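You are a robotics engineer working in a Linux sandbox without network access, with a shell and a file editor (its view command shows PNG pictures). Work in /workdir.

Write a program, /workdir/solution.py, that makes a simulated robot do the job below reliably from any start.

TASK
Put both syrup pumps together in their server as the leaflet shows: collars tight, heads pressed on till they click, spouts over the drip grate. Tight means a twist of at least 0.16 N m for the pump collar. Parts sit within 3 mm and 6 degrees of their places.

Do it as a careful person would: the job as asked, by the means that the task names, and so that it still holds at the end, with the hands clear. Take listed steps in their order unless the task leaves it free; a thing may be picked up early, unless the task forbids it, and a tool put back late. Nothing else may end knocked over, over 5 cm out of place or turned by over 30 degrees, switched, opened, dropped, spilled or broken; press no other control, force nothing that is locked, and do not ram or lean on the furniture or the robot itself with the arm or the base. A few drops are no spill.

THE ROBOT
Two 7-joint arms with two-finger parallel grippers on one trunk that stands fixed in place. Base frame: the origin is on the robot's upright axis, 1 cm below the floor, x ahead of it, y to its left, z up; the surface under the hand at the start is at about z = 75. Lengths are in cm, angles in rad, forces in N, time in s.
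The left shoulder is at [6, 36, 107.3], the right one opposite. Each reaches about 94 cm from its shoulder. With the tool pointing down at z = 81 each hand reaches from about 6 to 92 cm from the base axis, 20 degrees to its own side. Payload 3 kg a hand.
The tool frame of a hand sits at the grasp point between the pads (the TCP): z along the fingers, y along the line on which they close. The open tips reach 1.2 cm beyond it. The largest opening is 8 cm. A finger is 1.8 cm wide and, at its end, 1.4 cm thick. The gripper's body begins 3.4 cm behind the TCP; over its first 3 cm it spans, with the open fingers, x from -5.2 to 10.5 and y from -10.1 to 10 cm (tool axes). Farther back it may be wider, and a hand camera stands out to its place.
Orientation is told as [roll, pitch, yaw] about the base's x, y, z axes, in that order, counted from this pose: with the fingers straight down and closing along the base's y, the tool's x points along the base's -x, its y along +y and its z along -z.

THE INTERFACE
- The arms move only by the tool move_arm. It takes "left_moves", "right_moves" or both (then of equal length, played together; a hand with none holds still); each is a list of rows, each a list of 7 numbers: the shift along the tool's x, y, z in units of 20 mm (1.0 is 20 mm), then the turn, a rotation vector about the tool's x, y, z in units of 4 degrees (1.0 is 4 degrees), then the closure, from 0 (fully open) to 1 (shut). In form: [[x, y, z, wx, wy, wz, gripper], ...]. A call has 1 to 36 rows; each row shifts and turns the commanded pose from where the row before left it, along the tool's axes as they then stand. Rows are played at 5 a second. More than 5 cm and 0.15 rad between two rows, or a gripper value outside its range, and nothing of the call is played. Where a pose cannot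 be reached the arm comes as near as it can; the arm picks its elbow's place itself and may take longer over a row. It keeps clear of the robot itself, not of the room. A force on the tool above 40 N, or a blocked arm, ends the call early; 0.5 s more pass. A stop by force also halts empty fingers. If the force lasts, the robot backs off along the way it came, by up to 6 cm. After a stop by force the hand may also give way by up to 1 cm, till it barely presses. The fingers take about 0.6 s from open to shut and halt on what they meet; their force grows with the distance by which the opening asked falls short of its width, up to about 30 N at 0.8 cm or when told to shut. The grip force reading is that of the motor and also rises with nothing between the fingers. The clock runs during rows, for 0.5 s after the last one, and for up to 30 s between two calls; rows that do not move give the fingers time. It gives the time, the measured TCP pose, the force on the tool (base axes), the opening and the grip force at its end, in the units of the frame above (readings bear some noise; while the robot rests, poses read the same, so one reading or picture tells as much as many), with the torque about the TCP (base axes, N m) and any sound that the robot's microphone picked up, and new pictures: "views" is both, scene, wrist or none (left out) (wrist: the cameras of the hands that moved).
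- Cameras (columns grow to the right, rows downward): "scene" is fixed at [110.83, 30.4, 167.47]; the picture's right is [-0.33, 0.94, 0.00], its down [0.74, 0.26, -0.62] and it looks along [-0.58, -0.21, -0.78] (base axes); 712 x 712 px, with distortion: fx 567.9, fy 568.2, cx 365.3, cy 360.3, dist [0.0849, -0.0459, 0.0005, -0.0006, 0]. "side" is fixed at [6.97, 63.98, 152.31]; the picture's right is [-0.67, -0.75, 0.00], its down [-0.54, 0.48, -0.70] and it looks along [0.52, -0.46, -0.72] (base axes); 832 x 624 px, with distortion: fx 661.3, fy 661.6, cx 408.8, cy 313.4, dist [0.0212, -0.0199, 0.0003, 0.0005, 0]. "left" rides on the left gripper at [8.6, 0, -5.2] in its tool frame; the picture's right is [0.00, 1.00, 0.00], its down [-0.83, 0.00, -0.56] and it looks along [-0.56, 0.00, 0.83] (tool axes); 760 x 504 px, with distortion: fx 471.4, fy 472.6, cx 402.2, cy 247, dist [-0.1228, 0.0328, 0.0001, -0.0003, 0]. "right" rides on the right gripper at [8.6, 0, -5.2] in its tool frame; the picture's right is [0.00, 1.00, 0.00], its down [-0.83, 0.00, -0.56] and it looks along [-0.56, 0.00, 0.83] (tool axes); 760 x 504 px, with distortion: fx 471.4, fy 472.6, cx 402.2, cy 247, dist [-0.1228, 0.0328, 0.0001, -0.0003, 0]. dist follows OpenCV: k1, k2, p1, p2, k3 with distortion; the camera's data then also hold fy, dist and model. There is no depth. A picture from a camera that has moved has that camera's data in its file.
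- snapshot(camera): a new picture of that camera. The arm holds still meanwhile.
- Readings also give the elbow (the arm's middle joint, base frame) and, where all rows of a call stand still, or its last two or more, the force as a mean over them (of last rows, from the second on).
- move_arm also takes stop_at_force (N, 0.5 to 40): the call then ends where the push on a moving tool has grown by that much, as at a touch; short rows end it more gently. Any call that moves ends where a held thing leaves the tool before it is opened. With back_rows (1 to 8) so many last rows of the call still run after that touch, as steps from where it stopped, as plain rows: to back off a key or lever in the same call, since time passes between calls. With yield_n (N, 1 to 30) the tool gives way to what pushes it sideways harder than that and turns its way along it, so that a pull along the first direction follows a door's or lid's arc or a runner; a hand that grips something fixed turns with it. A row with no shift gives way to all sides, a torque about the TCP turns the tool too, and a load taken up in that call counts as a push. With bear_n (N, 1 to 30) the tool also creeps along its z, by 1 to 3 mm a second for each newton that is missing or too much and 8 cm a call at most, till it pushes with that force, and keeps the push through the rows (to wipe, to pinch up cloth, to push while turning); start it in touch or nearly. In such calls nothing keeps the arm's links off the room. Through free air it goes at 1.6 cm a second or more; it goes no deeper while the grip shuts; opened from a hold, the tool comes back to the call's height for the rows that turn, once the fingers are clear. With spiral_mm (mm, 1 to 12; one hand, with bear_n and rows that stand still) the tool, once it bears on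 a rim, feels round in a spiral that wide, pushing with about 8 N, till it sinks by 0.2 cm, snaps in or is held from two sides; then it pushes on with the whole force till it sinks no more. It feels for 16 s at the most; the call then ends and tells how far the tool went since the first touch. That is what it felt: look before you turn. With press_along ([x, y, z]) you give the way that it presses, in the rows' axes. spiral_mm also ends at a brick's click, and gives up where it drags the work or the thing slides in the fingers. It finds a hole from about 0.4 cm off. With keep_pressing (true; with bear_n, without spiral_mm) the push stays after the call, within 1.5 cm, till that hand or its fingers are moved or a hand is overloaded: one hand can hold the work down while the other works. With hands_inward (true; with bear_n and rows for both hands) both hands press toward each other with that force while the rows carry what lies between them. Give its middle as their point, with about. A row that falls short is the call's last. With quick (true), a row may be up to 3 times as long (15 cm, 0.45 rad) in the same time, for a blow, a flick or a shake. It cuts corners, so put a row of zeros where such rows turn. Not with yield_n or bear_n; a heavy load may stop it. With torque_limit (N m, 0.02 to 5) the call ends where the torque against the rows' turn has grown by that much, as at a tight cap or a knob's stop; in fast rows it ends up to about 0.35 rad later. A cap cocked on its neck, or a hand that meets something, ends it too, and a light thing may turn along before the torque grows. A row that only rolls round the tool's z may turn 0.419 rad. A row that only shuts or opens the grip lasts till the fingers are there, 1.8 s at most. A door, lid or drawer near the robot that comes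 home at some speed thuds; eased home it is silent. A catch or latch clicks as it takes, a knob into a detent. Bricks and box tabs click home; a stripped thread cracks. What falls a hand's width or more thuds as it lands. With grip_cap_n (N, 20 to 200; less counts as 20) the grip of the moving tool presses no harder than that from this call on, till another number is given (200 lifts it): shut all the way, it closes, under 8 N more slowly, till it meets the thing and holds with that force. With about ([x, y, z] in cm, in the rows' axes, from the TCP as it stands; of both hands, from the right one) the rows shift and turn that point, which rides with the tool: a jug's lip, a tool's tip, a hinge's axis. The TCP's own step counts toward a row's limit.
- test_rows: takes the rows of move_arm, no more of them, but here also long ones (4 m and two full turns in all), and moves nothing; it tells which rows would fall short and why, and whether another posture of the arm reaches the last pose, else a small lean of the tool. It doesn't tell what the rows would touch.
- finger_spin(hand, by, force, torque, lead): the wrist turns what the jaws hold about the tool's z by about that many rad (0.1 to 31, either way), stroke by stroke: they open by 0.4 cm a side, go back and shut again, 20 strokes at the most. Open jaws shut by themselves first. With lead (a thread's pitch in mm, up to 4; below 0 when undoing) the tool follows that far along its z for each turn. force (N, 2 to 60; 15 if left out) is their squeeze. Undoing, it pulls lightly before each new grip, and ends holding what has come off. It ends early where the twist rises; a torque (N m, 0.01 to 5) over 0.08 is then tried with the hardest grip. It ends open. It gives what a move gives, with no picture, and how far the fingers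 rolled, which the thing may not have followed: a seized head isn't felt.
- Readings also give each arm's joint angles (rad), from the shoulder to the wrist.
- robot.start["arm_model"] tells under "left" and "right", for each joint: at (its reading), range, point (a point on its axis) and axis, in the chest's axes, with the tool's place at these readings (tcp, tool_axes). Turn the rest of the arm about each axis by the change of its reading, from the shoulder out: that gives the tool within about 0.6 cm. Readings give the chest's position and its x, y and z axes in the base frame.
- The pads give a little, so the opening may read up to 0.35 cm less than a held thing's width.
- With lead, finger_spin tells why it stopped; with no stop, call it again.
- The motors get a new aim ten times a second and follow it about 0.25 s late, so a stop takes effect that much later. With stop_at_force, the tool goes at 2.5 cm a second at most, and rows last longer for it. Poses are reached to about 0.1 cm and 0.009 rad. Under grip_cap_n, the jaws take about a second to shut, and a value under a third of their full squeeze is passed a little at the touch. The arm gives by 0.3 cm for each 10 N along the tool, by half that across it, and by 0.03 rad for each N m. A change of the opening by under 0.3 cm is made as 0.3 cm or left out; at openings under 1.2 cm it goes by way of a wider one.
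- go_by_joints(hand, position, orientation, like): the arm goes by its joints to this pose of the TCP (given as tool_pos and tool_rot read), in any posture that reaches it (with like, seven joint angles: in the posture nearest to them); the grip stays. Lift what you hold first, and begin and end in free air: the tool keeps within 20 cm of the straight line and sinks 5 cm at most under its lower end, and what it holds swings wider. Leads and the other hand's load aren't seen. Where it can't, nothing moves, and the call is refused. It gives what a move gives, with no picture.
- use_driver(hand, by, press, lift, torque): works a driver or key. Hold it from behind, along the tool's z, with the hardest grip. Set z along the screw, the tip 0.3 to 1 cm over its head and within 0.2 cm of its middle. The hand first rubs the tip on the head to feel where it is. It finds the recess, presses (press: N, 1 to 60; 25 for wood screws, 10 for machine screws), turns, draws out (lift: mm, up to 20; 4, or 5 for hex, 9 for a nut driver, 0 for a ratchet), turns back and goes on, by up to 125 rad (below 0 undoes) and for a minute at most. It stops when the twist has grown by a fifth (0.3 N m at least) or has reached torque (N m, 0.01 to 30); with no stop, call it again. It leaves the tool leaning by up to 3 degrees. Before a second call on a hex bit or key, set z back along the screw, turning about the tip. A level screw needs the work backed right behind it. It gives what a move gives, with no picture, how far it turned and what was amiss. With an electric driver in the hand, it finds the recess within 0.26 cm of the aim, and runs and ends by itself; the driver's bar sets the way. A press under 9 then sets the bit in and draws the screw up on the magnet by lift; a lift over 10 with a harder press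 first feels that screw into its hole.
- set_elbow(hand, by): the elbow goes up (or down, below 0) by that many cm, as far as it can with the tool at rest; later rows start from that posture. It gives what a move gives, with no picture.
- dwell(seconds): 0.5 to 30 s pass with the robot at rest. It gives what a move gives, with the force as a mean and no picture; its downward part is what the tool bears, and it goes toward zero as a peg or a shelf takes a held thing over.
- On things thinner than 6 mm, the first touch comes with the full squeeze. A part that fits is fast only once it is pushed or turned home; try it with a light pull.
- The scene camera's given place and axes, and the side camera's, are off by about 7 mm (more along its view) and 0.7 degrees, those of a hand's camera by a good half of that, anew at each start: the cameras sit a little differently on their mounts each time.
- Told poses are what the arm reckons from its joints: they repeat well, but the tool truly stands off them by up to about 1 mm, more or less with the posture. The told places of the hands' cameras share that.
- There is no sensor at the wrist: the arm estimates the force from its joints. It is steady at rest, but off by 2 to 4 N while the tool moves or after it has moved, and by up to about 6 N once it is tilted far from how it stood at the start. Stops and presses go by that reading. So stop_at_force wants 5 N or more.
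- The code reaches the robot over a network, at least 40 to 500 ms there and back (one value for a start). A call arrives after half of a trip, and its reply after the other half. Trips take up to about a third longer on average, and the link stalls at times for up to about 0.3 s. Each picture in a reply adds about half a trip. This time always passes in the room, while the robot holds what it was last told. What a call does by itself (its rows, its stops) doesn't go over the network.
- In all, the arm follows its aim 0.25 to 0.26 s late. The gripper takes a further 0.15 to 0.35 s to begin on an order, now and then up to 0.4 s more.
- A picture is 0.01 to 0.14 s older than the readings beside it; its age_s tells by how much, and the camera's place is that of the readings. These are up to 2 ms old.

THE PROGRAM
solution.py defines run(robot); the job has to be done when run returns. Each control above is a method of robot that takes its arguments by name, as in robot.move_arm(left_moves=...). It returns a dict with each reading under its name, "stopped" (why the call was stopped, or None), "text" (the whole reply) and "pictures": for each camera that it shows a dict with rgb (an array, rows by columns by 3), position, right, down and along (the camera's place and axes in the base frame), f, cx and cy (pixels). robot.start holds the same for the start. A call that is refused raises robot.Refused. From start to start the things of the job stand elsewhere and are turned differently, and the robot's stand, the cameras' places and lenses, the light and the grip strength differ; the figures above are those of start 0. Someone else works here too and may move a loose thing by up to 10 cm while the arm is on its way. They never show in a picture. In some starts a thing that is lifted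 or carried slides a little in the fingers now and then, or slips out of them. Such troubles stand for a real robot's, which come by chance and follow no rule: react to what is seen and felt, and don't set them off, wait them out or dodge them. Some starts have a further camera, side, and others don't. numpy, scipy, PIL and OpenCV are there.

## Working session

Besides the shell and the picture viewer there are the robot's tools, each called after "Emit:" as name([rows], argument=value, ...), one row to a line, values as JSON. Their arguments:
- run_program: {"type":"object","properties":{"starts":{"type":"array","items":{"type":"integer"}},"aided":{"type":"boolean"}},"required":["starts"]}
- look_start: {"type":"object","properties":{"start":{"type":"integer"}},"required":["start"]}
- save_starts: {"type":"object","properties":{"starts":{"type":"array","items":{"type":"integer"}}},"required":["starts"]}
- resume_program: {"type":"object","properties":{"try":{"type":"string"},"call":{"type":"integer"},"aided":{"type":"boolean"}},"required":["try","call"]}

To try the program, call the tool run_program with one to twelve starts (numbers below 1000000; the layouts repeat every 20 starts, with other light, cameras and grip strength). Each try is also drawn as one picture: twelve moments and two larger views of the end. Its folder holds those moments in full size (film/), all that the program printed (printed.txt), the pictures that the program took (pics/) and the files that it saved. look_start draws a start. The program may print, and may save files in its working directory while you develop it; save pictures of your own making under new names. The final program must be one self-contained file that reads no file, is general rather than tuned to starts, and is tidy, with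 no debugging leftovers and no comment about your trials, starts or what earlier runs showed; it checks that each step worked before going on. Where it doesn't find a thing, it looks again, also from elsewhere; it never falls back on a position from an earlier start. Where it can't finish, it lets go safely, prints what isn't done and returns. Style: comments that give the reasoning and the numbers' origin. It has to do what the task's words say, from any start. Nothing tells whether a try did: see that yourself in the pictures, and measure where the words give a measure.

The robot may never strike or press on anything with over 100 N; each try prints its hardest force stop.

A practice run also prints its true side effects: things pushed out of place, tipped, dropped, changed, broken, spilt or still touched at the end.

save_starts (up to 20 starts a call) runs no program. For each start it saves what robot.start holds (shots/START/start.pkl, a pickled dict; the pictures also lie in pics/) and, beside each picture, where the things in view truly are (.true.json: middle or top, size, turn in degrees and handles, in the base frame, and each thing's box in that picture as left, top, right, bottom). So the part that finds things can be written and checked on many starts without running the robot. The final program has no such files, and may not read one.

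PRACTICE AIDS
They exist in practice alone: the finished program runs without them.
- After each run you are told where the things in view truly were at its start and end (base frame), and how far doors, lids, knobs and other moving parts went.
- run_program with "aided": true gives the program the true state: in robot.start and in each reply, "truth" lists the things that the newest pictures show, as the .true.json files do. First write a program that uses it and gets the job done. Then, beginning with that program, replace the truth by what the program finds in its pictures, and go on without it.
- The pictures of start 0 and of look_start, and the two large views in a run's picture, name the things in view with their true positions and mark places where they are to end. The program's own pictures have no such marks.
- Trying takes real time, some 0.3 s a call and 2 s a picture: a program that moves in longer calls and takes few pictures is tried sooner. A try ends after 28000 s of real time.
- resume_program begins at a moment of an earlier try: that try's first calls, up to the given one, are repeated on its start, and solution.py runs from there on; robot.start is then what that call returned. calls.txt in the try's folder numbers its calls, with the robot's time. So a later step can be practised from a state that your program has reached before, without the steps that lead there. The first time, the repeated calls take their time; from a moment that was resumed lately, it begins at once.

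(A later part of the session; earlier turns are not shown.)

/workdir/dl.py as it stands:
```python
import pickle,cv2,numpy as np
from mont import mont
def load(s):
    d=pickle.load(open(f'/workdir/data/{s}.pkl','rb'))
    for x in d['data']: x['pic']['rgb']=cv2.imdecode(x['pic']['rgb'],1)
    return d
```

```bash
cd /workdir && cat src/g_handling.py
```

```text
# ------------------------------------------------------------------- handling

@dataclass
class Part:
    """How a kind of part is handled. Heights are those of its underside over the table."""
    width: float  # between the pads
    tips: float  # from its underside up to the fingertips
    hover: float  # where it is lined up, about 1 cm over the first thing it will meet
    release: float  # where it is let go
    short: float  # how far short of that it may stop and still be safe to let go
    seat: float  # where it ends


BORE_BOTTOM, NECK_TOP, STEM_TOP = 3.75, 13.35, 18.55
PARTS = {
    "grate": Part(5.6, 0.4, 4.0, 1.45, 0.9, RECESS_FLOOR),
    # It is held by its neck and hangs by its lid on the server's top.
    "barrel": Part(3.4, 10.1, SERVER_TOP + 1.2, 1.75, 0.35, 1.75),
    # Ball and spring are let go with the fingertips 1 cm over the neck and slide down the bore.
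    "ball": Part(1.6, 0.2, NECK_TOP + 1.2, NECK_TOP + 0.6, 0.4, 3.0),
    "spring": Part(2.24, 2.7, NECK_TOP + 0.9, NECK_TOP - 1.6, 0.8, 5.2),
    "plunger": Part(1.4, 6.6, NECK_TOP + 0.9, 9.75, 2.8, 9.75),
    # The collar is let go on the stem just before the stem's top would meet the palm.
    "collar": Part(4.6, 0.4, STEM_TOP + 0.9, 14.0, 2.0, 11.7),
    "head": Part(3.4, 0.6, STEM_TOP + 0.9, 17.1, 0.8, 17.1),
}
# The fingers open this much wider than a part: four times the cameras' error on each side.
SPARE_OPENING = 1.3
# Flat pads fix a part only across themselves. It may sit about as it was taken, have slid along
# them, or have tilted too: the reach and the freedom of the fit for each case, where y is the
# line on which the jaws close, and z the part's axis.
IN_THE_HAND = ((0.3, (0.05, 0.1, 0.05, 0, 0, 0.1)), (1.2, (0.5, 0.1, 0.5, 0, 0, 0.1)),
               (1.2, (0.5, 0.1, 0.5, 0, 0.1, 0.1)))
END_FOR_END = shift(z=4.5) @ turn(X * np.pi)  # a spring is the same either way up
LEANS = (0, 0.2, -0.2, 0.4, -0.4, 0.6, -0.6, 0.8, -0.8)
# A grip this far off a part's axis takes it lying down with the camera still clear of the table.
STEEPEST = 1.15


@cache
def grips(kind):
    """The tool's poses in the frame of the upright part."""
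    spots = {"grate": [(x, yaw) for x in (-8, 0, 8) for yaw in (0, np.pi)],
             # The spout has to pass between the fingers.
             "head": [(0, yaw) for yaw in YAWS if abs(np.sin(yaw)) > 0.8],
             }.get(kind, [(0, yaw) for yaw in YAWS])
    return np.array([tool_pose((x, 0, PARTS[kind].tips + tip_depth(lean)), yaw, lean)
                     for lean in (*LEANS, STEEPEST) for x, yaw in spots])


def tip_depth(lean):
    """How far the lowest corner of a 1.8 cm wide fingertip lies under the tool's point."""
    return FINGER_TIP * np.cos(lean) + 0.9 * abs(np.sin(lean))


def spun(pose, kind):
    """The pose in all the turns about its own axis in which the part looks the same."""
    period = RESTS[kind][0][1] or YAWS[1]
    return np.array([pose @ turn(Z * yaw) for yaw in np.arange(0, 2 * np.pi - 1e-6, period)])


class Handling(Bench):
    """Picking parts up, lining them up and putting them down."""

    def pick_poses(self, part):
        """The tool's poses that take the part as it rests, with level jaws clear of the ground."""
        poses = part.pose @ grips(part.kind)
        if part.kind == "spring":
            poses = np.vstack([poses, part.pose @ END_FOR_END @ grips(part.kind)])
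        if part.lies:  # across its middle, good only for laying it somewhere else
            bearing = np.arctan2(*part.pose[1::-1, 2])
            poses = np.vstack([poses, [tool_pose(part.middle, bearing + yaw, lean)
                                       for yaw in (0, np.pi) for lean in LEANS]])
        poses = poses[(abs(poses[:, 2, 1]) < 0.05) & (lean_of(poses) < 0.9)]
        lowest = self.scene.ground(part.middle) + 0.2 + tip_depth(lean_of(poses))
        poses[:, 2, 3] = np.maximum(poses[:, 2, 3], lowest)
        itself = HeightMap([part], self.scene.table)
        return poses[itself.lift_needed(apply(poses, hand_skin(0.9)), 0.8) <= 0]

    @staticmethod
    def holds_for(part, picks):
        """The part's pose in the tool for each pick; a spring's free end is to go down."""
        holds = inverse(picks) @ part.pose
        if part.kind == "spring":
            holds[holds[:, 2, 2] > 0] @= END_FOR_END
        return holds

    def rate_places(self, arm, kind, holds, targets, space):
        """The rating of the tool's pose for each hold (rows) and target (columns)."""
        poses = (targets[None] @ inverse(holds)[:, None]).reshape(-1, 4, 4)
        _, first, back = np.unique((poses + 1e-4).round(2).reshape(-1, 16) + 0.0, axis=0,
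                                   return_index=True, return_inverse=True)
        scores = self.rate(arm, poses[first], PARTS[kind].width + SPARE_OPENING, space,
                           PARTS[kind].tips + FINGER_TIP) - lean_of(poses[first])
        return scores[back].reshape(len(holds), len(targets))

    def plan(self, parts, targets, *ignored):
        """The best part, arm and grip to bring one of the parts to one of the targets, or None."""
        best, plan = -np.inf, None
        for part in parts:
            kind, space, picks = part.kind, self.space(part, *ignored), self.pick_poses(part)
            for arm in self.arms if len(picks) and len(targets) else ():
                scores = self.rate(arm, picks, PARTS[kind].width + SPARE_OPENING, space,
                                   PARTS[kind].tips + FINGER_TIP) - lean_of(picks)
                able = np.flatnonzero(np.isfinite(scores))
                if len(able) == 0:
                    continue
                holds = self.holds_for(part, picks[able])
                scores = scores[able] + self.rate_places(arm, kind, holds, targets, space).max(1)
                if kind == "head":  # a spout that points to the camera can be measured in the hand
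                    scores -= 0.5 * holds[:, 0, 1]
                scores -= 0.1 * (arm in self.parked)
                if scores.max() > best:
                    best, plan = scores.max(), (part, arm, picks[able[scores.argmax()]])
        return plan

    def pick(self, part, arm, pose):
        """Looks at the part from the side and from just above the grip, then takes it."""
        opening = PARTS[part.kind].width + SPARE_OPENING
        self.face([arm], part, 26 + part.radius, [(raised(pose, 6) @ CAMERA)[:3, 3]])
        arm.set_opening(opening)
        views, planned = [], pose
        for _ in range(2):
            if views:
                self.travel(arm, raised(pose, 6))
            views.append(self.look(arm))
            before = part.pose
            self.scene.refine(part, views)
            if self.scene.support([part], views[-1:]) < SEEN / (2 if part.kind in FAINT else 1):
                self.doubt(part)
            pose = part.pose @ inverse(before) @ pose
        if norm((pose - planned)[:3, 3]) > 0.3 and np.isinf(
                self.rate(arm, pose[None], opening, self.space(part))[0]):
            raise Failed(f"seen from close by, the grip on the {part.kind} has too little room")
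        arm.move(raised(pose, 4))
        if arm.feel(pose, 0.5) > 0.5:
            raise Failed(f"the hand met something on its way to the {part.kind}")
        arm.set_opening(0, grip_cap_n=200)
        if not arm.holds(part.kind):
            self.doubt(part)
        self.scene.things.remove(part)
        hold = self.holds_for(part, arm.pose[None])[0]
        # The jaws have drawn it to their middle.
        arm.load = Thing(part.kind, shift(y=-hold[1, 3]) @ hold)

    def free_spots(self, kind):
        """Poses on the bare table, away from other things, where both arms reach the part.
        A lying part's top points to the robot, with room for the hand to take it there."""
        spots = lattice(np.arange(30.0, 80, 4), np.arange(-40.0, 44, 4), [self.scene.table])
        spots = spots.reshape(-1, 3)
        edges = np.vstack([apply(thing.pose, skin(thing.solids, 2))[:, :2]
                           for thing in self.scene.things if thing.kind != "floor"])
        room = np.minimum(norm(spots[:, None, :2] - edges).min(1), self.scene.inside_border(spots))
        reach = np.max([norm((spots - arm.chain.shoulder)[:, :2]) for arm in self.arms], 0)
        # Round the server the hands need more room than elsewhere.
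        room = np.minimum(room, norm(spots - self.scene.server.position) / 2 - 2)
        merit = np.minimum(room, 13) - np.maximum(reach - 74, 0)
        rests = np.array([turn(Z * yaw) @ shift(*-Thing(kind, rest).middle[:2]) @ rest
                          for rest, _ in RESTS[kind] for yaw in YAWS])
        space, body, chosen = self.space(), skin(SHAPES[kind], 0.9), {}
        for spot in spots[np.argsort(-merit)]:
            if len(chosen) < 4 and all(norm(spot - other) > 7 for other in chosen):
                bodies = apply(rests, body) + spot
                free = (np.isinf(space.height(bodies, 1.4)).all(1)
                        & (self.scene.inside_border(bodies).min(1) > 2))
                if free.any():
                    chosen[tuple(spot)] = shift(*spot) @ rests[free]
        if not chosen:
            raise Failed(f"the table has no free spot for the {kind}")
        poses = np.vstack(list(chosen.values()))
        by_the_top = poses @ tool_pose(Z * (PARTS[kind].tips + FINGER_TIP), np.pi / 2, STEEPEST)
        laid = poses[(poses[:, 0, 2] < -0.3)
                     & (space.lift_needed(apply(by_the_top, hand_skin(1.8)), 0.8) <= 0)]
        return np.vstack([poses[poses[:, 2, 2] > 0.9], laid, laid @ turn(Z * np.pi)])

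    def carry(self, arm, targets, height):
        """Brings the held part to this height over the handiest target; returns its index."""
        scores = self.rate_places(arm, arm.load.kind, arm.load.pose[None], targets, self.space())[0]
        if np.isinf(scores.max()):
            raise Failed(f"the {arm.load.kind} can't be brought to its place in this grip")
        goals = targets @ inverse(arm.load.pose)
        index = np.argmax(scores - 0.05 * angle_between(arm.aim, goals))
        self.travel(arm, raised(goals[index], height))
        return index

    def measure_load(self, arm, view):
        """Finds how the part sits in the fingers now, since it may have slid."""
        if arm.load.kind in FAINT:
            return  # from so near they show no outline at all, but they have room in the bore
        part, best = view.in_hand.pop(), -1
        across, axis, taken = view.tool[:3, 1], part.pose[:3, 2], part.pose
        # Steel that faces up mirrors the hand here, so it may have any colour.
        solids = [type(solid)(solid.frame, solid.half, ANYTHING, solid.side)
                  if solid.cap == STEEL else solid for solid in part.solids]
        for reach, freedom in IN_THE_HAND:
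            guess = Thing(part.kind, taken, solids)
            support = self.scene.fit([guess], [view], reach, freedom,
                                     np.c_[np.cross(across, axis), across, axis])
            # One picture tells depth and tilt poorly, so a bolder guess has to fit clearly better.
            if support > best + 0.08:
                best, part.pose = support, guess.pose
        view.in_hand.append(part)
        arm.load.pose = inverse(view.tool) @ part.pose

    def put_down(self, arm, spots=None):
        """Stands the held part on a free spot of the table."""
        kind = arm.load.kind
        spots = self.free_spots(kind) if spots is None else spots
        target = spots[self.carry(arm, spots, 5)]
        self.measure_load(arm, arm.view())
        goal = target @ inverse(arm.load.pose)
        arm.move(raised(goal, 1.5))
        arm.feel(raised(goal, -0.2))
        self.scene.things.append(Thing(kind, target))
        arm.let_go()

    def move_aside(self, part, arm, pose):
        spots = self.free_spots(part.kind)  # while its present spot still counts as taken
        self.pick(part, arm, pose)
        self.put_down(arm, spots)

    def fetch(self, kind, targets):
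        """Returns an arm that holds a part of this kind in a grip that suits the targets."""
        for arm in self.arms:
            if arm.load and arm.load.kind == kind:
                return arm
            if arm.load:
                self.put_down(arm)
        wanted = [part for part in self.scene.all(kind) if not part.fitted]
        if plan := self.with_room(partial(self.plan, wanted, targets), wanted):
            self.pick(*plan)
            return plan[1]
        # No grip serves both ends of the way, so the part has to change hands or grips.
        if plan := self.with_room(partial(self.plan, wanted, self.free_spots(kind)), wanted):
            self.move_aside(*plan)
            raise Failed(f"the {kind} was put down to be taken anew")
        raise Failed(f"no hand can get at the {kind}")

    def with_room(self, planner, needed=()):
        """What the planner finds once the loose parts in its way are moved aside, or None if
        that wouldn't help. The planner is called with the things that it may ignore."""
        loose = [part for part in self.scene.all(*PARTS) if not part.fitted and part not in needed]
        if plan := planner():
            return plan
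        if not planner(*loose):
            return None
        for part in sorted(loose, key=lambda part: not part.lies):
            others = [other for other in loose if other is not part]
            if planner(*others):
                loose = others
        for part in loose:
            if plan := self.plan([part], self.free_spots(part.kind)):
                self.move_aside(*plan)
        return planner()

    def seek(self, thing):
        """Finds a doubted thing again: near its old place, else on the whole table."""
        busy = [arm for arm in self.arms if arm.load]
        views = self.look_around(busy or self.arms, thing, 32 + thing.radius, 3)
        # It may have been moved by 10 cm, and a dropped part may roll a little farther.
        before = thing.position
        if self.scene.find_again(thing, views, before[:2], (16, 16)):
            if norm(thing.position - before) < 0.4:
                self.cleared.add(thing)
            return
        for arm in busy:
            self.put_down(arm)
        if not self.scene.find_again(thing, self.survey()):
            if thing.kind in ("server", *PARTS):
                raise Failed(f"the {thing.kind} is nowhere to be seen")
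            self.scene.things.remove(thing)

    def recover(self):
        """After a failure: finds what was lost or moved. Where nothing was, the grip may be at
        fault, so a held part is put down to be taken anew."""
        for arm in self.arms:
            if arm.load and not arm.holds(arm.load.kind):
                lost = Thing(arm.load.kind, shift(*arm.pose[:2, 3], self.scene.table))
                self.scene.things.append(lost)
                self.doubted.add(lost)
                arm.load = None
            if arm.load and not self.doubted:
                self.put_down(arm)
            if not arm.load and arm.opening == 0:
                arm.let_go()
        # Large things first, since small ones may stand on them or behind them.
        for thing in sorted(self.doubted, key=lambda thing: -thing.radius):
            self.seek(thing)
            self.doubted.remove(thing)
```

```bash
cd /workdir && cat src/h_job.py; cat dev/debug.py; cat build.py; cat dev/x5.py
```

```text
# -------------------------------------------------------------------- the job

TRAY, GRATE_TOP = (0, RECESS_Y), RECESS_FLOOR + 1.8
# The grate lies in its seat, or else up on the tray's rim, 0.7 cm higher: all round, with one
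# side or with one end.
GRATE_RESTS = ([UPRIGHT, shift(z=0.7)]
               + [shift(0, 0.35 * side, 0.35) @ turn(X * 0.125 * side) for side in (-1, 1)]
               + [shift(x, 0, 0.35) @ turn(Y * -0.035 * np.sign(x)) for x in np.arange(-7.5, 8)])
# Push fits take up to 25 N.
FIRM = 29
# With the hand straight over a collar the stem would meet the palm. At this lean, and with the
# pump's axis through this point of the fingertips, it passes 0.5 cm in front of the palm.
COLLAR_LEAN, COLLAR_GRIP = 0.7, (-0.5, 0, FINGER_TIP)
# The collar's thread, and a height at which the pads cover it from its first turn to its last.
PITCH, COLLAR_GRIP_HEIGHT = 0.3, 12.4
STROKE_STEP = np.pi / 24  # a row may turn by 0.15 rad at the most
# The 0.16 N m that the task asks for, and 0.15 N m for the scatter of the torque reading.
TIGHT = 0.31


class Job(Handling):
    """The steps of the leaflet. Each can be begun again after a failure."""

    def fitted(self, place, *kinds):
        return [part for part in self.scene.all(*kinds or PARTS) if part.fitted == place]

    def frame(self, place):
        """The frame on the table under a place in the server. A barrel has 1.5 mm of play in its
        well, so once it is in, it gives the pump's axis."""
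        frame = self.scene.server.pose @ shift(*place)
        for barrel in self.fitted(place, "barrel"):
            frame[:2, 3] = barrel.position[:2]
        return frame

    def targets(self, kind, place):
        """The poses in which the part may be let go."""
        pose = raised(self.frame(place), PARTS[kind].release)
        if kind != "grate":
            return spun(pose, kind)
        # No finger fits between grate and server, so the grate is laid in with one end still
        # out over the tray's rim, sloping by the rim's 0.7 cm over the 13 cm that are inside.
        return np.vstack([spun(pose @ shift(7.2 * end) @ turn(Y * -0.054 * end), kind)
                          for end in (-1, 1)])

    def measure_server(self, views, place):
        # One picture from close by shows too little of the server to tell its turn.
        freedom = ON_THE_TABLE if len(views) > 1 else SIDEWAYS
        if self.scene.refine(self.scene.server, views, freedom) < SEEN:
            self.doubt(self.scene.server)
        for barrel in self.fitted(place, "barrel"):
            self.scene.fit([barrel], views, 0.4, freedom)
            for part in self.fitted(place):
                part.pose[:2, 3] = barrel.position[:2]

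    def line_up(self, arm, place):
        """Brings the held part over its place; returns the tool's pose for letting it go.

        Part and place are measured in the same picture, so the camera's errors drop out.
        """
        kind = arm.load.kind
        height = PARTS[kind].hover - PARTS[kind].release
        index = self.carry(arm, self.targets(kind, place), height + 1.5)
        for _ in range(4):
            view = self.look(arm)
            if kind != "grate":  # which hides the tray
                self.measure_server([view], place)
            self.measure_load(arm, view)
            target = self.targets(kind, place)[index]
            off = inverse(raised(target, height)) @ view.tool @ arm.load.pose
            goal = target @ inverse(arm.load.pose)
            arm.move(raised(goal, height), 0.5)
            if norm(off[:3, 3]) < 0.3 and norm(rotation_vector(off)) < 0.04:
                return goal
        raise Failed(f"the {kind} can't be lined up")

    def insert(self, kind, place):
        """Fetches a part, lowers it into its place and lets go."""
        for arm in self.arms:
            arm.heard = ""
        arm = self.fetch(kind, self.targets(kind, place))
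        goal = self.line_up(arm, place)
        if kind == "barrel":  # only its last centimetre is a close fit
            arm.feel(raised(goal, 1.5), 0.5)
        arm.feel(goal)
        # Plunger and head are push fits. What a push doesn't bring down stands on a rim.
        force = FIRM if kind in ("plunger", "head") else 10
        for options in ({}, {"spiral_mm": 4}) if kind not in ("grate", "ball") else ():
            if arm.pose[2, 3] - goal[2, 3] > 0.4:
                arm.bear_down(force, **options)
        if arm.pose[2, 3] - goal[2, 3] > PARTS[kind].short:
            raise Failed(f"the {kind} did not go in")
        seats = spun(raised(self.frame(place), PARTS[kind].seat), kind)
        pose = arm.pose @ arm.load.pose
        if kind != "grate":
            pose = seats[angle_between(pose, seats).argmin()]
        self.scene.things.append(Thing(kind, pose, fitted=place))
        arm.let_go()

    def best_path(self, paths, *ignored):
        """The arm and the path of poses that leave its shut hand the most room, or None."""
        space = self.space(*ignored)
        scores = np.array([
            (self.rate(arm, paths.reshape(-1, 4, 4), 0, space).reshape(paths.shape[:2])
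             - lean_of(paths) - 0.1 * angle_between(arm.aim, paths[:, 0])[:, None]).min(1)
            - 0.5 * (arm in self.parked) for arm in self.arms])
        arm, index = np.unravel_index(scores.argmax(), scores.shape)
        return (self.arms[arm], paths[index]) if np.isfinite(scores.max()) else None

    def approach(self, part, paths, height=5):
        """Brings shut fingers to this height over the start of the best of the paths."""
        plan = self.with_room(partial(self.best_path, np.array(paths), part))
        if not plan:
            raise Failed(f"no hand has room at the {part.kind}")
        arm, path = plan
        self.travel(arm, raised(path[0], height))
        arm.set_opening(0)
        return arm, path

    def press(self, part):
        """Presses on the part's top with shut fingers; returns how high it is over its seat."""
        top = self.frame(part.fitted)[:3, 3] + Z * (PARTS[part.kind].seat + part.bounds[1, 2])
        arm, (pose,) = self.approach(part, [[tool_pose(top + Z * tip_depth(lean), yaw, lean)]
                                                 for lean in (0, 0.6, -0.6) for yaw in YAWS])
        self.measure_server([self.look(arm)], part.fitted)
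        pose[:2, 3] = self.frame(part.fitted)[:2, 3]
        arm.move(raised(pose, 4))
        if arm.feel(raised(pose, -1)) > 0.2:
            arm.bear_down(FIRM)
        return arm.pose[2, 3] - pose[2, 3]

    def miss(self, part):
        part.fitted = None
        self.doubt(part)

    def inspect(self, part, distance, freedom):
        """Measures a fitted part from two sides; returns its pose in the frame of its seat."""
        views = self.look_around(self.arms, part, distance, 2)
        self.measure_server(views, part.fitted)
        if self.scene.fit([part], views, 1.0, freedom, self.scene.server.pose[:3, :3]) < SEEN:
            self.miss(part)
        return inverse(raised(self.frame(part.fitted), PARTS[part.kind].seat)) @ part.pose

    def sweep(self, grate, points, way, height):
        """Moves the fingertips, at this height, along the way up to the handiest of the points.
        All is in the tray's frame."""
        frame, paths, onward = self.frame(TRAY), [], unit(way)
        for yaw, lean in itertools.product(YAWS, LEANS):
            pose = tool_pose((0, 0, height + tip_depth(lean)), yaw, lean)
            tips = apply(pose, skin(fingers(0)[::2], 0.2))
            tips = tips[tips[:, 2] < GRATE_TOP + 0.3] * (1, 1, 0)
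            foremost = tips[tips @ onward > (tips @ onward).max() - 0.05].mean(0)
            paths += [[frame @ shift(*point - foremost - way * left) @ pose
                       for left in (1, 0.66, 0.33, 0)] for point in points]
        arm, path = self.approach(grate, paths)
        self.look(arm)
        if arm.feel(raised(path[0], GRATE_TOP + 0.9 - height), 0.5) > 0.5 or arm.feel(path[0]) > 1:
            raise Failed("the hand met something on its way to the grate")
        arm.feel(path[-1], force=10)
        arm.move(shift(*frame[:3, :3] @ (Z - onward) / 2) @ arm.pose)

    def locate_grate(self, grate):
        """Returns whether it lies in its seat. A free fit can't tell its many parallel edges
        apart, so each way in which it can rest is tried on the pictures."""
        views = self.look_around(self.arms, grate, 28, 2)
        self.measure_server(views, TRAY)
        fits = []
        for rest in GRATE_RESTS:
            grate.pose = raised(self.frame(TRAY), RECESS_FLOOR) @ rest
            fits.append((self.scene.fit([grate], views, 0.4), rest is UPRIGHT, grate.pose))
        print("   rests", np.array([fit[0] for fit in fits]))
        support, seated, grate.pose = max(fits, key=lambda fit: fit[0])
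        if support < SEEN:
            self.miss(grate)
        return seated

    def finish_grate(self, grate):
        """Pushes the grate off the tray's rim until it drops into its seat. Each push ends 0.35 cm
        past the seat, which the play in the tray and the give of the fingers take up."""
        for _ in range(4):
            x = (inverse(self.frame(TRAY)) @ grate.pose)[0, 3]
            if abs(x) > 0.25:
                end = X * np.sign(x)
                self.sweep(grate, [9.65 * end], -(abs(x) + 1.8) * end, TRAY_RIM + 0.3)
            else:
                # No finger fits behind it, so it is drawn forward by its top, then pushed back.
                along = np.outer((0, -3, 3, -6, 6), X)
                self.sweep(grate, along - 2 * Y, -1.5 * Y, GRATE_TOP - 0.2)
                self.sweep(grate, along - 2.45 * Y, 2.5 * Y, TRAY_RIM + 0.3)
            grate.pose = raised(self.frame(TRAY), RECESS_FLOOR)
            if self.locate_grate(grate):
                return
        raise Failed("the grate does not lie flat in its tray")

    def finish_barrel(self, barrel):
        if abs(self.inspect(barrel, 28, (0.3, 0.3, 0.3, 0, 0, 0.05))[2, 3]) > 0.35:
            raise Failed("the barrel does not sit in its well")

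    def look_into_bore(self, part):
        """Seen from straight above, the bore ends in a black hole in a black seat. The ball has to
        cover the hole and the spring the seat, and both are about as light as the bore's wall."""
        frame = self.frame(part.fitted)
        eye = frame[:3, 3] + Z * (NECK_TOP + 20)
        arm, _ = self.approach(part, [[looking(eye, 0, yaw, lean)]
                                      for lean in (0.3, 0.6, 0.85) for yaw in YAWS], 0)
        view = self.look(arm)
        self.measure_server([view], part.fitted)
        radii = np.array([0.2 if part.kind == "ball" else 1.15, 1.5])
        rings = apply(self.frame(part.fitted), radii[:, None, None] * circle(24) + Z * BORE_BOTTOM)
        covered, wall = view.colours(view.pixels(rings))[..., 0].mean(1)
        print("   bore", part.kind, round(covered - wall, 2), view.colours(view.pixels(apply(self.frame(part.fitted), np.array([.2,1.05,1.15,1.25,1.5])[:, None, None] * circle(24) + Z * BORE_BOTTOM)))[..., 0].mean(1))
        if covered < wall - 0.7:
            self.miss(part)

    def finish_plunger(self, part):
        """Only a pump with all its parts in order ends at the right height."""
        height = self.press(part)
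        if abs(height) > 0.45:
            raise Failed(f"the {part.kind} ends {height:+.1f} cm from its seat")

    def finish_head(self, head):
        if "snap" not in "".join(arm.heard for arm in self.arms):
            self.finish_plunger(head)
        # At 2.5 degrees the middle of the spout is 2 of the 3 mm allowed out of place.
        if abs(heading(self.inspect(head, 28, (0.3, 0.3, 0.3, 0, 0, 0.1)))) > np.radians(2.5):
            self.turn_spout(head)
            raise Failed("the spout was not over the grate")

    def turn_spout(self, head):
        seats, pump = self.targets("head", head.fitted), self.fitted(head.fitted)
        if plan := self.plan([head], seats, *pump):
            _, arm, grip = plan
            self.travel(arm, raised(grip, 5))
            arm.set_opening(PARTS["head"].width + SPARE_OPENING)
            if arm.feel(grip, 0.5) < 0.5:
                arm.set_opening(0, grip_cap_n=200)
                arm.play(straight(arm.aim, seats[0] @ inverse(head.pose) @ grip, 0.2, 0.03))
                head.pose = seats[0]
                arm.let_go()

    def collar_pose(self, place, yaw, sunk=0.0):
        point = self.frame(place)[:3, 3] + Z * (COLLAR_GRIP_HEIGHT - sunk)
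        return tool_pose(point, yaw, COLLAR_LEAN) @ inverse(shift(*COLLAR_GRIP))

    def plan_stroke(self, place, opening, *ignored):
        """The arm, and its longest clockwise run of yaws round the pump, or None."""
        space, runs = self.space(*self.fitted(place), *ignored), []
        poses = np.array([self.collar_pose(place, yaw) for yaw in np.arange(48) * STROKE_STEP])
        for arm in self.arms:
            scores = self.rate(arm, poses, opening, space)
            by_twist = sorted(zip(arm.chain.polar(poses)[:, 5], scores), reverse=True)
            for least in (2.6, 2.0, 0):
                for free, run in itertools.groupby(by_twist, lambda entry: entry[1] >= least):
                    yaws = np.array(list(run))[:, 0]
                    if free and len(yaws) > 3:
                        runs.append((min(len(yaws) - 1, 16) * (1 + least / 3), arm, yaws))
        if not runs:
            return None
        _, arm, yaws = max(runs, key=lambda run: run[0] - (run[1] in self.parked))
        spare = max(len(yaws) - 17, 0) // 2
        return arm, yaws[spare:len(yaws) - spare]

    def reach_round_collar(self, arm, place, yaw):
        self.travel(arm, raised(self.collar_pose(place, yaw), 8))
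        arm.set_opening(PARTS["collar"].width + SPARE_OPENING)
        self.measure_server([self.look(arm)], place)
        arm.move(raised(self.collar_pose(place, yaw), 7))
        if arm.feel(self.collar_pose(place, yaw), 0.5) > 0.5:
            raise Failed("the hand met something on its way to the collar")

    def turn_collar(self, arm, place, yaws):
        """One stroke and the way back. Returns the twist at its end, as the torque that goes when
        the fingers open; the reading itself is off by up to 0.4 N m."""
        arm.move(self.collar_pose(place, yaws[0]))
        arm.set_opening(0, grip_cap_n=24)
        if not arm.holds("collar"):
            raise Failed("the fingers did not close on the collar")
        if trouble := arm.play([self.collar_pose(place, yaw, (yaws[0] - yaw) / (2 * np.pi) * PITCH)
                                for yaw in yaws[1:]]):
            raise Failed(trouble)
        axis = self.frame(place)[:3, 3]
        held = arm.twist_about(axis)
        arm.let_go()
        twist = held - arm.twist_about(axis)
        if trouble := arm.play([self.collar_pose(place, yaw) for yaw in yaws[::-1]]):
            raise Failed(trouble)
        return twist

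    def finish_collar(self, collar):
        """Screws the collar down stroke by stroke. A light grip is a clutch that spares the
        thread: the pads slip at 0.7 N m at the most."""
        place, opening = collar.fitted, PARTS["collar"].width + SPARE_OPENING
        to_go = self.inspect(collar, 22, UP_AND_DOWN)[2, 3] / PITCH * 2 * np.pi
        plan = self.with_room(partial(self.plan_stroke, place, opening))
        if not plan:
            raise Failed("no hand has room to turn the collar")
        arm, yaws = plan
        posture, twists = np.full(7, np.inf), []
        # The twist at which the pads slip varies round the collar, so the last, short strokes
        # differ in length. Two of them have to be firm.
        for short in itertools.cycle(range(3, 7)):
            if sum(twist > TIGHT for twist in twists[-5:]) >= 2:
                break
            if to_go < -4 * np.pi:
                raise Failed("the collar does not come tight")
            if abs(arm.reading("joint angles") - posture).max() > 0.4:  # the elbow drifts
                self.reach_round_collar(arm, place, yaws[0])
                posture = arm.reading("joint angles")
            stroke = yaws[:1 + max(int(to_go / STROKE_STEP), short)]
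            twists.append(self.turn_collar(arm, place, stroke))
            to_go -= stroke[0] - stroke[-1]
        print("   strokes", len(yaws), round(to_go / 6.28, 2), np.array(twists))
        if abs(self.inspect(collar, 22, UP_AND_DOWN)[2, 3]) > 0.2:
            raise Failed("the collar is not down on its seat")

    def complete(self, kind, place):
        """Fits one part and checks it, beginning again where something goes wrong."""
        finish = {"grate": self.finish_grate, "barrel": self.finish_barrel,
                  "ball": self.look_into_bore, "spring": self.look_into_bore,
                  "plunger": self.finish_plunger, "collar": self.finish_collar,
                  "head": self.finish_head}[kind]
        for attempt in range(8):
            try:
                if attempt:
                    self.recover()
                if not self.fitted(place, kind):
                    self.insert(kind, place)
                return finish(*self.fitted(place, kind))
            except Failed as failure:
                print(f"{kind}: {failure}")
        raise Failed(f"the {kind} could not be fitted")

    def stand_clear(self, arm):
        if arm.load and arm.holds(arm.load.kind):
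            self.put_down(arm)
        arm.let_go()
        self.park(arm)


def run(robot):
    job = Job(robot)
    steps = [("grate", TRAY)] + [(kind, well) for kind in list(PARTS)[1:] for well in WELLS]
    try:
        job.find_everything()
        while steps:
            job.complete(*steps[0])
            steps.pop(0)
        print("Both pumps are put together.")
    except Failed as failure:
        print(f"Stopped: {failure}. Not done: {', '.join(kind for kind, _ in steps)}.")
    for arm in sorted(job.arms, key=lambda arm: not arm.load):
        try:
            job.stand_clear(arm)
        except Failed as failure:
            print(f"The {arm.hand} hand is not clear: {failure}.")


# ---- debugging wrappers (never part of the final file)
import pickle,time,traceback
np.set_printoptions(precision=2,suppress=True,linewidth=200)
DBG=dict(truth=[],n=0,calls=0,job=None)
def _kind(t): return {'syrup server':'server','drip grate':'grate','valve ball':'ball','drying board':'board','wrapped waffle':'waffle','applesauce cup':'cup'}.get(t['name'],t['name'].replace('pump ',''))
def _true(th):
    c=[t for t in DBG['truth'] if _kind(t)==th.kind]
    if not c: return None,None
    m=th.middle if th.kind!='ball' else th.position+Z*.8
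    t=min(c,key=lambda t:norm(m-t['centre'])); return m-t['centre'],t
def _e(th,axes=np.eye(3)):
    e,t=_true(th)
    if t is None: return '-'
    per=RESTS[th.kind][0][1]; a=np.degrees(wrap(heading(th.pose)-np.radians(t['yaw']),per)) if per else 0
    return f"{e@axes} a{a:.1f} t{t['tilt']}/{np.degrees(np.arccos(min(1,th.pose[2,2]))):.0f}"
def log(*a): open('log.txt','a').write(f"[{DBG['calls']} p{DBG['n']-1}] "+' '.join(map(str,a))+'\n')
_print=print
def print(*a):
    log('!',*a)
    if not str(a[0]).startswith('   '): _print(f"[{DBG['calls']} p{DBG['n']-1}]",*a)
def wrap_(cls,name):
    def deco(f):
        old=getattr(cls,name); setattr(cls,name,lambda self,*a,**k:f(old,self,*a,**k))
    return deco
@wrap_(Arm,'picture')
def _(old,self):
    r=self.robot.snapshot(camera=self.hand); DBG['truth']=r.get('truth') or []; p=r['pictures'][self.hand]; j=DBG['job']; DBG['calls']+=1
    if j:
        q=dict(p); q['rgb']=cv2.imencode('.png',p['rgb'])[1]; sc=j.scene
        pickle.dump(dict(pic=q,truth=DBG['truth'],hand=self.hand,tool=self.pose,gap=self.gap,load=self.load and (self.load.kind,self.load.pose),cam=(self.camera.mount,self.camera.error,self.camera.table_colour),table=sc.table,corner=sc.corner,things=[(t.kind,t.pose,None,t.fitted) for t in sc.things],extra=getattr(sc,'extra',None)),open(f"p{DBG['n']:03d}.pkl",'wb'))
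    DBG['n']+=1
    return p
@wrap_(Arm,'command')
def _(old,self,control,aim,**k):
    DBG['calls']+=1; h0=self.heard; t='EXC'
    try:
        t=old(self,control,aim,**k); return t
    finally:
        o={a:b for a,b in k.items() if a in('stop_at_force','bear_n','torque_limit','grip_cap_n')}
        if t or o or self.heard!=h0: log('  .',self.hand[0],'J' if 'like' in k else '',*[f'{a[:4]}{b}' for a,b in o.items()],'z',round(self.pose[2,3]-DBG['job'].scene.table,2),'off',(self.pose-aim)[:3,3],'F',self.reading('force'),'gap',self.gap,self.heard[len(h0):],(t or '')[:150] if 'was asked' not in (t or '') and 'amount asked' not in (t or '') or DBG.get('full') else 'STOP'+t[14:17]+'/'+str(len(k[self.hand+'_moves'])),self.reading('joint angles') if t and 'short' in t else '')
@wrap_(Handling,'pick')
def _(old,self,part,arm,pose):
    log('pick',part.kind,arm.hand,part.position,'lean',lean_of(pose).round(1),'lies'*int(part.lies)); old(self,part,arm,pose); log('picked',part.kind,_e(part,arm.pose[:3,:3]),arm.reading('grip_force'))
@wrap_(Handling,'measure_load')
def _(old,self,arm,view):
    A=view.tool[:3,:3]; e0=_e(view.in_hand[-1],A); u=old(self,arm,view); log('load',arm.load.kind,u and round(u,2),e0,'->',_e(view.in_hand[-1],A)); return u
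@wrap_(Job,'measure_server')
def _(old,self,views,place):
    old(self,views,place); A=views[-1].tool[:3,:3]; log('server',_e(self.scene.server,A),*[_e(b,A) for b in self.fitted(place,'barrel')],round(self.scene.support([self.scene.server],views),2))
@wrap_(Job,'inspect')
def _(old,self,part,*a):
    r=old(self,part,*a); e,t=_true(part); log('inspect',part.kind,r[:3,3],rotation_vector(r),_e(part,self.scene.server.pose[:3,:3]),t and np.array(t['foot_top_z'])-self.scene.table); return r
@wrap_(Job,'press')
def _(old,self,part,*a):
    r=old(self,part,*a); log('press',part.kind,round(r,2)); return r
@wrap_(Job,'finish_grate')
def _(old,self,part):
    try: old(self,part)
    finally: e,t=_true(part); log('grate',_e(part,self.scene.server.pose[:3,:3]),t and np.array(t['foot_top_z'])-self.scene.table)
@wrap_(Handling,'put_down')
def _(old,self,arm,*a): log('put_down',arm.load.kind); old(self,arm,*a)
@wrap_(Job,'complete')
def _(old,self,kind,place):
    sc=self.scene; log('=====',kind,place,self.arms[0].readings['clock'])
    pickle.dump(dict(table=sc.table,corner=sc.corner,things=[(t.kind,t.pose,None,t.fitted) for t in sc.things],cams=[(a.camera.error,a.camera.table_colour,a.opening,a in self.parked) for a in self.arms],step=(kind,place)),open(f"state{DBG['calls']}.pkl",'wb'))
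    if DBG.get('skip') and DBG['skip']!=(kind,place): return
    DBG['skip']=None
    if kind==UNTIL: raise Failed('until')
    old(self,kind,place)
@wrap_(Bench,'find_everything')
def _(old,self):
    DBG['job']=self
    if RESUME:
        r=pickle.loads(RESUME); sc=self.scene; sc.table,sc.corner,sc.doubt=r['table'],r['corner'],.04; sc.things=[Thing(*t) for t in r['things']]; DBG['skip']=r['step']
        for a,(e,c,o,p) in zip(self.arms,r['cams']):
            a.camera.error,a.camera.table_colour,a.opening=e,c,o
            if p: self.parked.add(a)
    else: old(self)
    log('table',self.scene.table)
import glob,sys
# build.py final | build.py [until=kind] [resume=statefile] [extra=file]
s=''.join(open(f).read() for f in sorted(glob.glob('/workdir/src/*.py')))
if 'final' not in sys.argv:
    o=dict(a.split('=') for a in sys.argv[1:])
    s+=f"\nUNTIL={o.get('until')!r}\nRESUME={open(o['resume'],'rb').read() if 'resume' in o else None!r}\n"+open('/workdir/dev/debug.py').read()+(open(o['extra']).read() if 'extra' in o else '')
open('/workdir/solution.py','w').write(s); compile(s,'s','exec')

@wrap_(Job,'finish_collar')
def _(old,self,collar):
    old(self,collar); place=collar.fitted; arm,yaws=self.plan_stroke(place,5.9); axis=self.frame(place)[:3,3]
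    def yaw(): arm.picture(); return _true(collar)[1]['yaw']
    def stroke(y0,sign,cap,n,d):
        self.reach_round_collar(arm,place,y0); t0=arm.twist_about(axis); a=yaw(); arm.set_opening(0,grip_cap_n=cap); o=[]
        for k in range(n):
            arm.play([self.collar_pose(place,y0+sign*d*k)]); o.append(f'{arm.twist_about(axis)-t0:.2f}'+(f'({yaw()-a:.0f})' if k%2 else ''))
        t1=arm.twist_about(axis); arm.let_go(); print('sign',sign,'cap',cap,*o,'letgo',round(t1-arm.twist_about(axis),2),arm.heard)
    if place==WELLS[0]:
        stroke(yaws[-2],1,200,20,.02)
    else:
        stroke(yaws[0],-1,200,30,.04); stroke(yaws[0],-1,200,30,.04)
```

```bash
cd /workdir && cat lib.py lg.sh ed.py t11.py; ls runs | tail -15; ls runs/026_start*/ | head -100 | tr '\n' ' '
```

```text
import glob
exec(''.join(open(f).read() for f in sorted(glob.glob('/workdir/src/*.py'))))
from dl import *
np.set_printoptions(precision=2,suppress=True,linewidth=200)
NAMES='TABLE WHITE BLACK STEEL MIRROR HOLE SHADE RED LABEL BLUE COIL PAPER FOOD ROBOT'.split()
def kind_of(t):
    if 'leaflet' in t['name']: return 'leaflet'
    return {'syrup server':'server','drip grate':'grate','valve ball':'ball','drying board':'board','syrup pump leaflet':'leaflet','wrapped waffle':'waffle','applesauce cup':'cup'}.get(t['name'],t['name'].replace('pump ',''))
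def from_truth(t):
    k=kind_of(t)
    if k not in SHAPES: return None
    P=shift(t['centre'][0],t['centre'][1],t['foot_top_z'][0])@turn(Z*np.radians(t['yaw']))
    if k=='head': P=P@shift(y=4.2,z=.1)
    if k=='ball': P=shift(*t['centre'])@shift(z=-.8)
    x=Thing(k,P); x.t=t; x.lying=k!='ball' and t['tilt']>30
    return x
def views_of(d):
    cams={}; V=[]
    for x in d['data']:
        if x['hand'] not in cams: cams[x['hand']]=Camera(x['pic'],x['tool'])
        v=View(x['pic'],cams[x['hand']],x['gap']); v.x=x; v.hand=x['hand']; v.tag=x['tag']; V.append(v)
    return cams,V
def truth_of(V):
    seen={}
    for v in V:
        for t in v.x['truth']: seen[t['name'],tuple(np.round(t['centre']))]=t
    return [x for x in map(from_truth,seen.values()) if x]
def err(th,T):
    c=[t for t in T if t.kind==th.kind]
    if not c: return np.full(3,99.),99,None
    f=lambda t:(apply(th.pose,Z*th.bounds[1,2]/2)[0]-t.t['centre']) if t.lying else th.position-t.position
    t=min(c,key=lambda t:norm(f(t))); per=RESTS[th.kind][0][1]
    a=np.degrees(wrap(np.arctan2(th.pose[1,0],th.pose[0,0])-np.radians(t.t['yaw']),per)) if per and not t.lying else 0
    if t.lying!=(th.pose[2,2]<.7): a=90
    return f(t),a,t
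def draw(v,things,world=None,crop=None,size=None):
    k=3; im=cv2.resize(v.rgb[...,::-1].copy(),None,fx=k,fy=k,interpolation=cv2.INTER_CUBIC)
    for t in things:
        if not v.may_show(t): continue
        o=Outline(t,v,world or things,.3)
        if not len(o.points): continue
        w=o.match(np.zeros(len(o.points)),.04)[1]
        for p,x in zip(o.pixels,w): cv2.circle(im,tuple(np.rint((p+.5)*k-.5).astype(int).tolist()),2 if crop is not None else 4,(0,255,0) if x>.3 else (0,0,255),-1)
    if crop is not None:
        c=(v.pixels(crop.middle)[0]+.5)*k; r=int(max(crop.radius*1.25,2)*470/norm(crop.middle-v.eye)*k)
        im=cv2.resize(cv2.getRectSubPix(im,(2*r,2*r),tuple(c.tolist())),(size,size),interpolation=cv2.INTER_AREA)
    return im
def restore(s):
    d=load(s); cams,V=views_of(d); r=pickle.load(open(f'/workdir/data/sv{s}.pkl','rb')); sc=Scene(); sc.doubt=.04; sc.table=r['table']; sc.corner=r['border']; sc.things=[Thing(*t) for t in r['things']]
    for h,c in cams.items(): c.error,c.table_colour=r['cams'][h]
    return d,cams,V,sc
def topdown(sc,V,T=(),k=3):
    G=lattice(np.arange(120,5,-1/k),np.arange(80,-90,-1/k),[sc.table])[:,:,0]; A=[]
    for v in V:
        p=v.pixels(G); a=sample(v.rgb,p).astype(np.float32); a[~v.shows(p)]=np.nan; A.append(a)
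    import warnings; warnings.simplefilter('ignore')
    im=np.nan_to_num(np.nanmedian(A,0))[...,::-1].astype(np.uint8).copy()
    im[abs(sc.inside_border(G))<.2]=(0,255,255); f=lambda p:(int((80-p[1])*k),int((120-p[0])*k))
    for t in sc.things:
        P=apply(t.pose,lattice(*t.bounds.T).reshape(-1,3)); cv2.polylines(im,[cv2.convexHull(np.array([f(p) for p in P]))],True,(0,255,0))
    for t in T: cv2.circle(im,f(t.position),2,(255,0,255),-1)
    return im
def rdir(r): return glob.glob(f'/workdir/runs/{r}*')[0] if '_' not in r else '/workdir/runs/'+r.replace('_','_start')
def shot(r,n,*more):
    """scene as known when picture n (the last one given) was taken, and the views"""
    V=[]
    for k in (n,*more):
        x=pickle.load(open(f'{rdir(r)}/p{k:03d}.pkl','rb')); x['pic']['rgb']=cv2.imdecode(x['pic']['rgb'],1)
        c=Camera(x['pic'],x['tool']); c.mount,c.error,c.table_colour=x['cam']; v=View(x['pic'],c,x['gap'],x['load'] and Thing(*x['load'])); v.x=x; V.append(v)
    sc=Scene(); sc.table,sc.corner,sc.doubt=x['table'],x['corner'],.04; sc.things=[Thing(*t) for t in x['things']]
    return sc,V
def show(r,ns,cols=3,scale=.25,edges=True,out='v/a.png'):
    ims=[]
    for n in ns:
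        sc,(v,)=shot(*(n if isinstance(n,tuple) else (r,n))); th=[t for t in sc.things if t.kind not in('floor','leaflet')]+v.in_hand[1:]
        im=draw(v,th if edges else [],sc.things); cv2.putText(im,str(n),(20,90),0,3,(0,255,255),6); ims.append(im)
    mont(ims,out,cols,scale)
def survey_of(r,ns=range(2,16)):
    sc,V=shot(r,*ns); cams={}
    for v in V: v.camera=cams.setdefault(v.x['hand'],v.camera); v.hand=v.x['hand']
    return cams,V
def cerr(cams): return ' '.join(f"{h[0]}{c.error[:3,3]}{np.degrees(rotation_vector(c.error))}" for h,c in cams.items())
def first(r):
    """scene after the survey of a run, with the survey's views"""
    sc,V=shot(r,*range(2,16),16); V=V[:-1]; st=pickle.load(open(sorted(glob.glob(rdir(r)+'/state*.pkl'),key=lambda f:(len(f),f))[0],'rb')); sc.things=[Thing(*t) for t in st['things']]
    for v in V: v.camera.error,v.camera.table_colour=st['cams'][v.x['hand']=='right'][:2]
    return sc,V
#!/bin/bash
# lg.sh run start pattern
grep -h -E "${3:-.}" /workdir/runs/$1_start$2/log.txt | sed 's/  */ /g' | cut -c1-${4:-170}
import glob
def _f(n): return glob.glob(f'/workdir/src/{n}_*.py')[0]
def sub(n,a,b,count=1):
    p=_f(n); s=open(p).read(); assert s.count(a)>=1,('missing',a[:70]); assert count==0 or s.count(a)==count,('many',a[:70]); open(p,'w').write(s.replace(a,b))
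def between(n,a,z,b):
    """replace from the start of a up to (not including) z"""
    p=_f(n); s=open(p).read(); i=s.index(a); j=s.index(z,i+1) if z else len(s); open(p,'w').write(s[:i]+b+s[j:])
from t10 import *
def why(job,poses,opening,space,hang,arms=(0,1)):
    for arm in [job.arms[k] for k in arms]:
        above=poses.copy(); above[:,2,3]=job.ceiling+hang+5; q,sl=arm.chain.solve(poses); ab=arm.chain.solve(above)[1]
        h=space.clearance(apply(poses,hand_skin(.9)),.6); f=space.clearance(arm.chain.forearm(q),.6); t=space.clearance(apply(poses,skin(fingers(opening),.45)),.1)
        c=lambda a,lo:''.join('x' if v<lo else str(min(9,int(v*10))) for v in a)
        print(arm.hand,'\n slack',c(sl,.0),'\n above',c(ab,.0),'\n hand ',c(h,0),'\n fore ',c(f,0),'\n tips ',c(t,0))
def setup(s):
    d,cams,V,sc=restore(s); job=Job(Fake(d)); job.scene=sc; return job,sc
if __name__=='__main__':
    job,sc=setup(2); p=sc.all('grate')[0]; print(p.position,sc.server.position,heading(sc.server.pose)); P=job.pick_poses(p); why(job,P,6.9,job.space(p),1.6)
    for a in job.arms: print(np.isfinite(job.rate_places(a,'grate',job.holds_for(p,P),job.targets('grate',TRAY),job.space(p))).sum(1))
    job,sc=setup(13); sc.things=[t for t in sc.things if t.kind not in PARTS or t.kind=='head']+[Thing('plunger',raised(job.frame(WELLS[0]),9.75))]
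    for p in sc.all('head'): print(p.position); why(job,job.pick_poses(p),4.7,job.space(p),1.8)
    job,sc=setup(11); sc.things=[t for t in sc.things if t.kind not in PARTS]+[Thing(k,raised(job.frame(w),PARTS[k].seat),fitted=w) for w in WELLS for k in('barrel','plunger')]
    for w in WELLS: print(job.frame(w)[:2,3]); why(job,np.array([job.collar_pose(w,y) for y in np.arange(0,6.2,.13)]),5.9,job.space(*job.fitted(w)),1.2,[0])
022_start5
022_start6
023_start4
024_start4
025_start0
025_start1
025_start10
025_start11
025_start2
025_start5
025_start6
025_start7
025_start8
025_start9
026_start4
calls.txt film film.png log.txt p002.pkl p003.pkl p004.pkl p005.pkl p006.pkl p007.pkl p008.pkl p009.pkl p010.pkl p011.pkl p012.pkl p013.pkl p014.pkl p015.pkl p016.pkl p017.pkl p018.pkl p019.pkl p020.pkl p021.pkl p022.pkl p023.pkl p024.pkl p025.pkl p026.pkl p027.pkl p028.pkl p029.pkl p030.pkl p031.pkl p032.pkl p033.pkl p034.pkl p035.pkl p036.pkl p037.pkl p038.pkl p039.pkl p040.pkl p041.pkl p042.pkl p043.pkl p044.pkl p045.pkl p046.pkl p047.pkl p048.pkl p049.pkl p050.pkl p051.pkl p052.pkl pics printed.txt solution.py state179.pkl state2.pkl 
```

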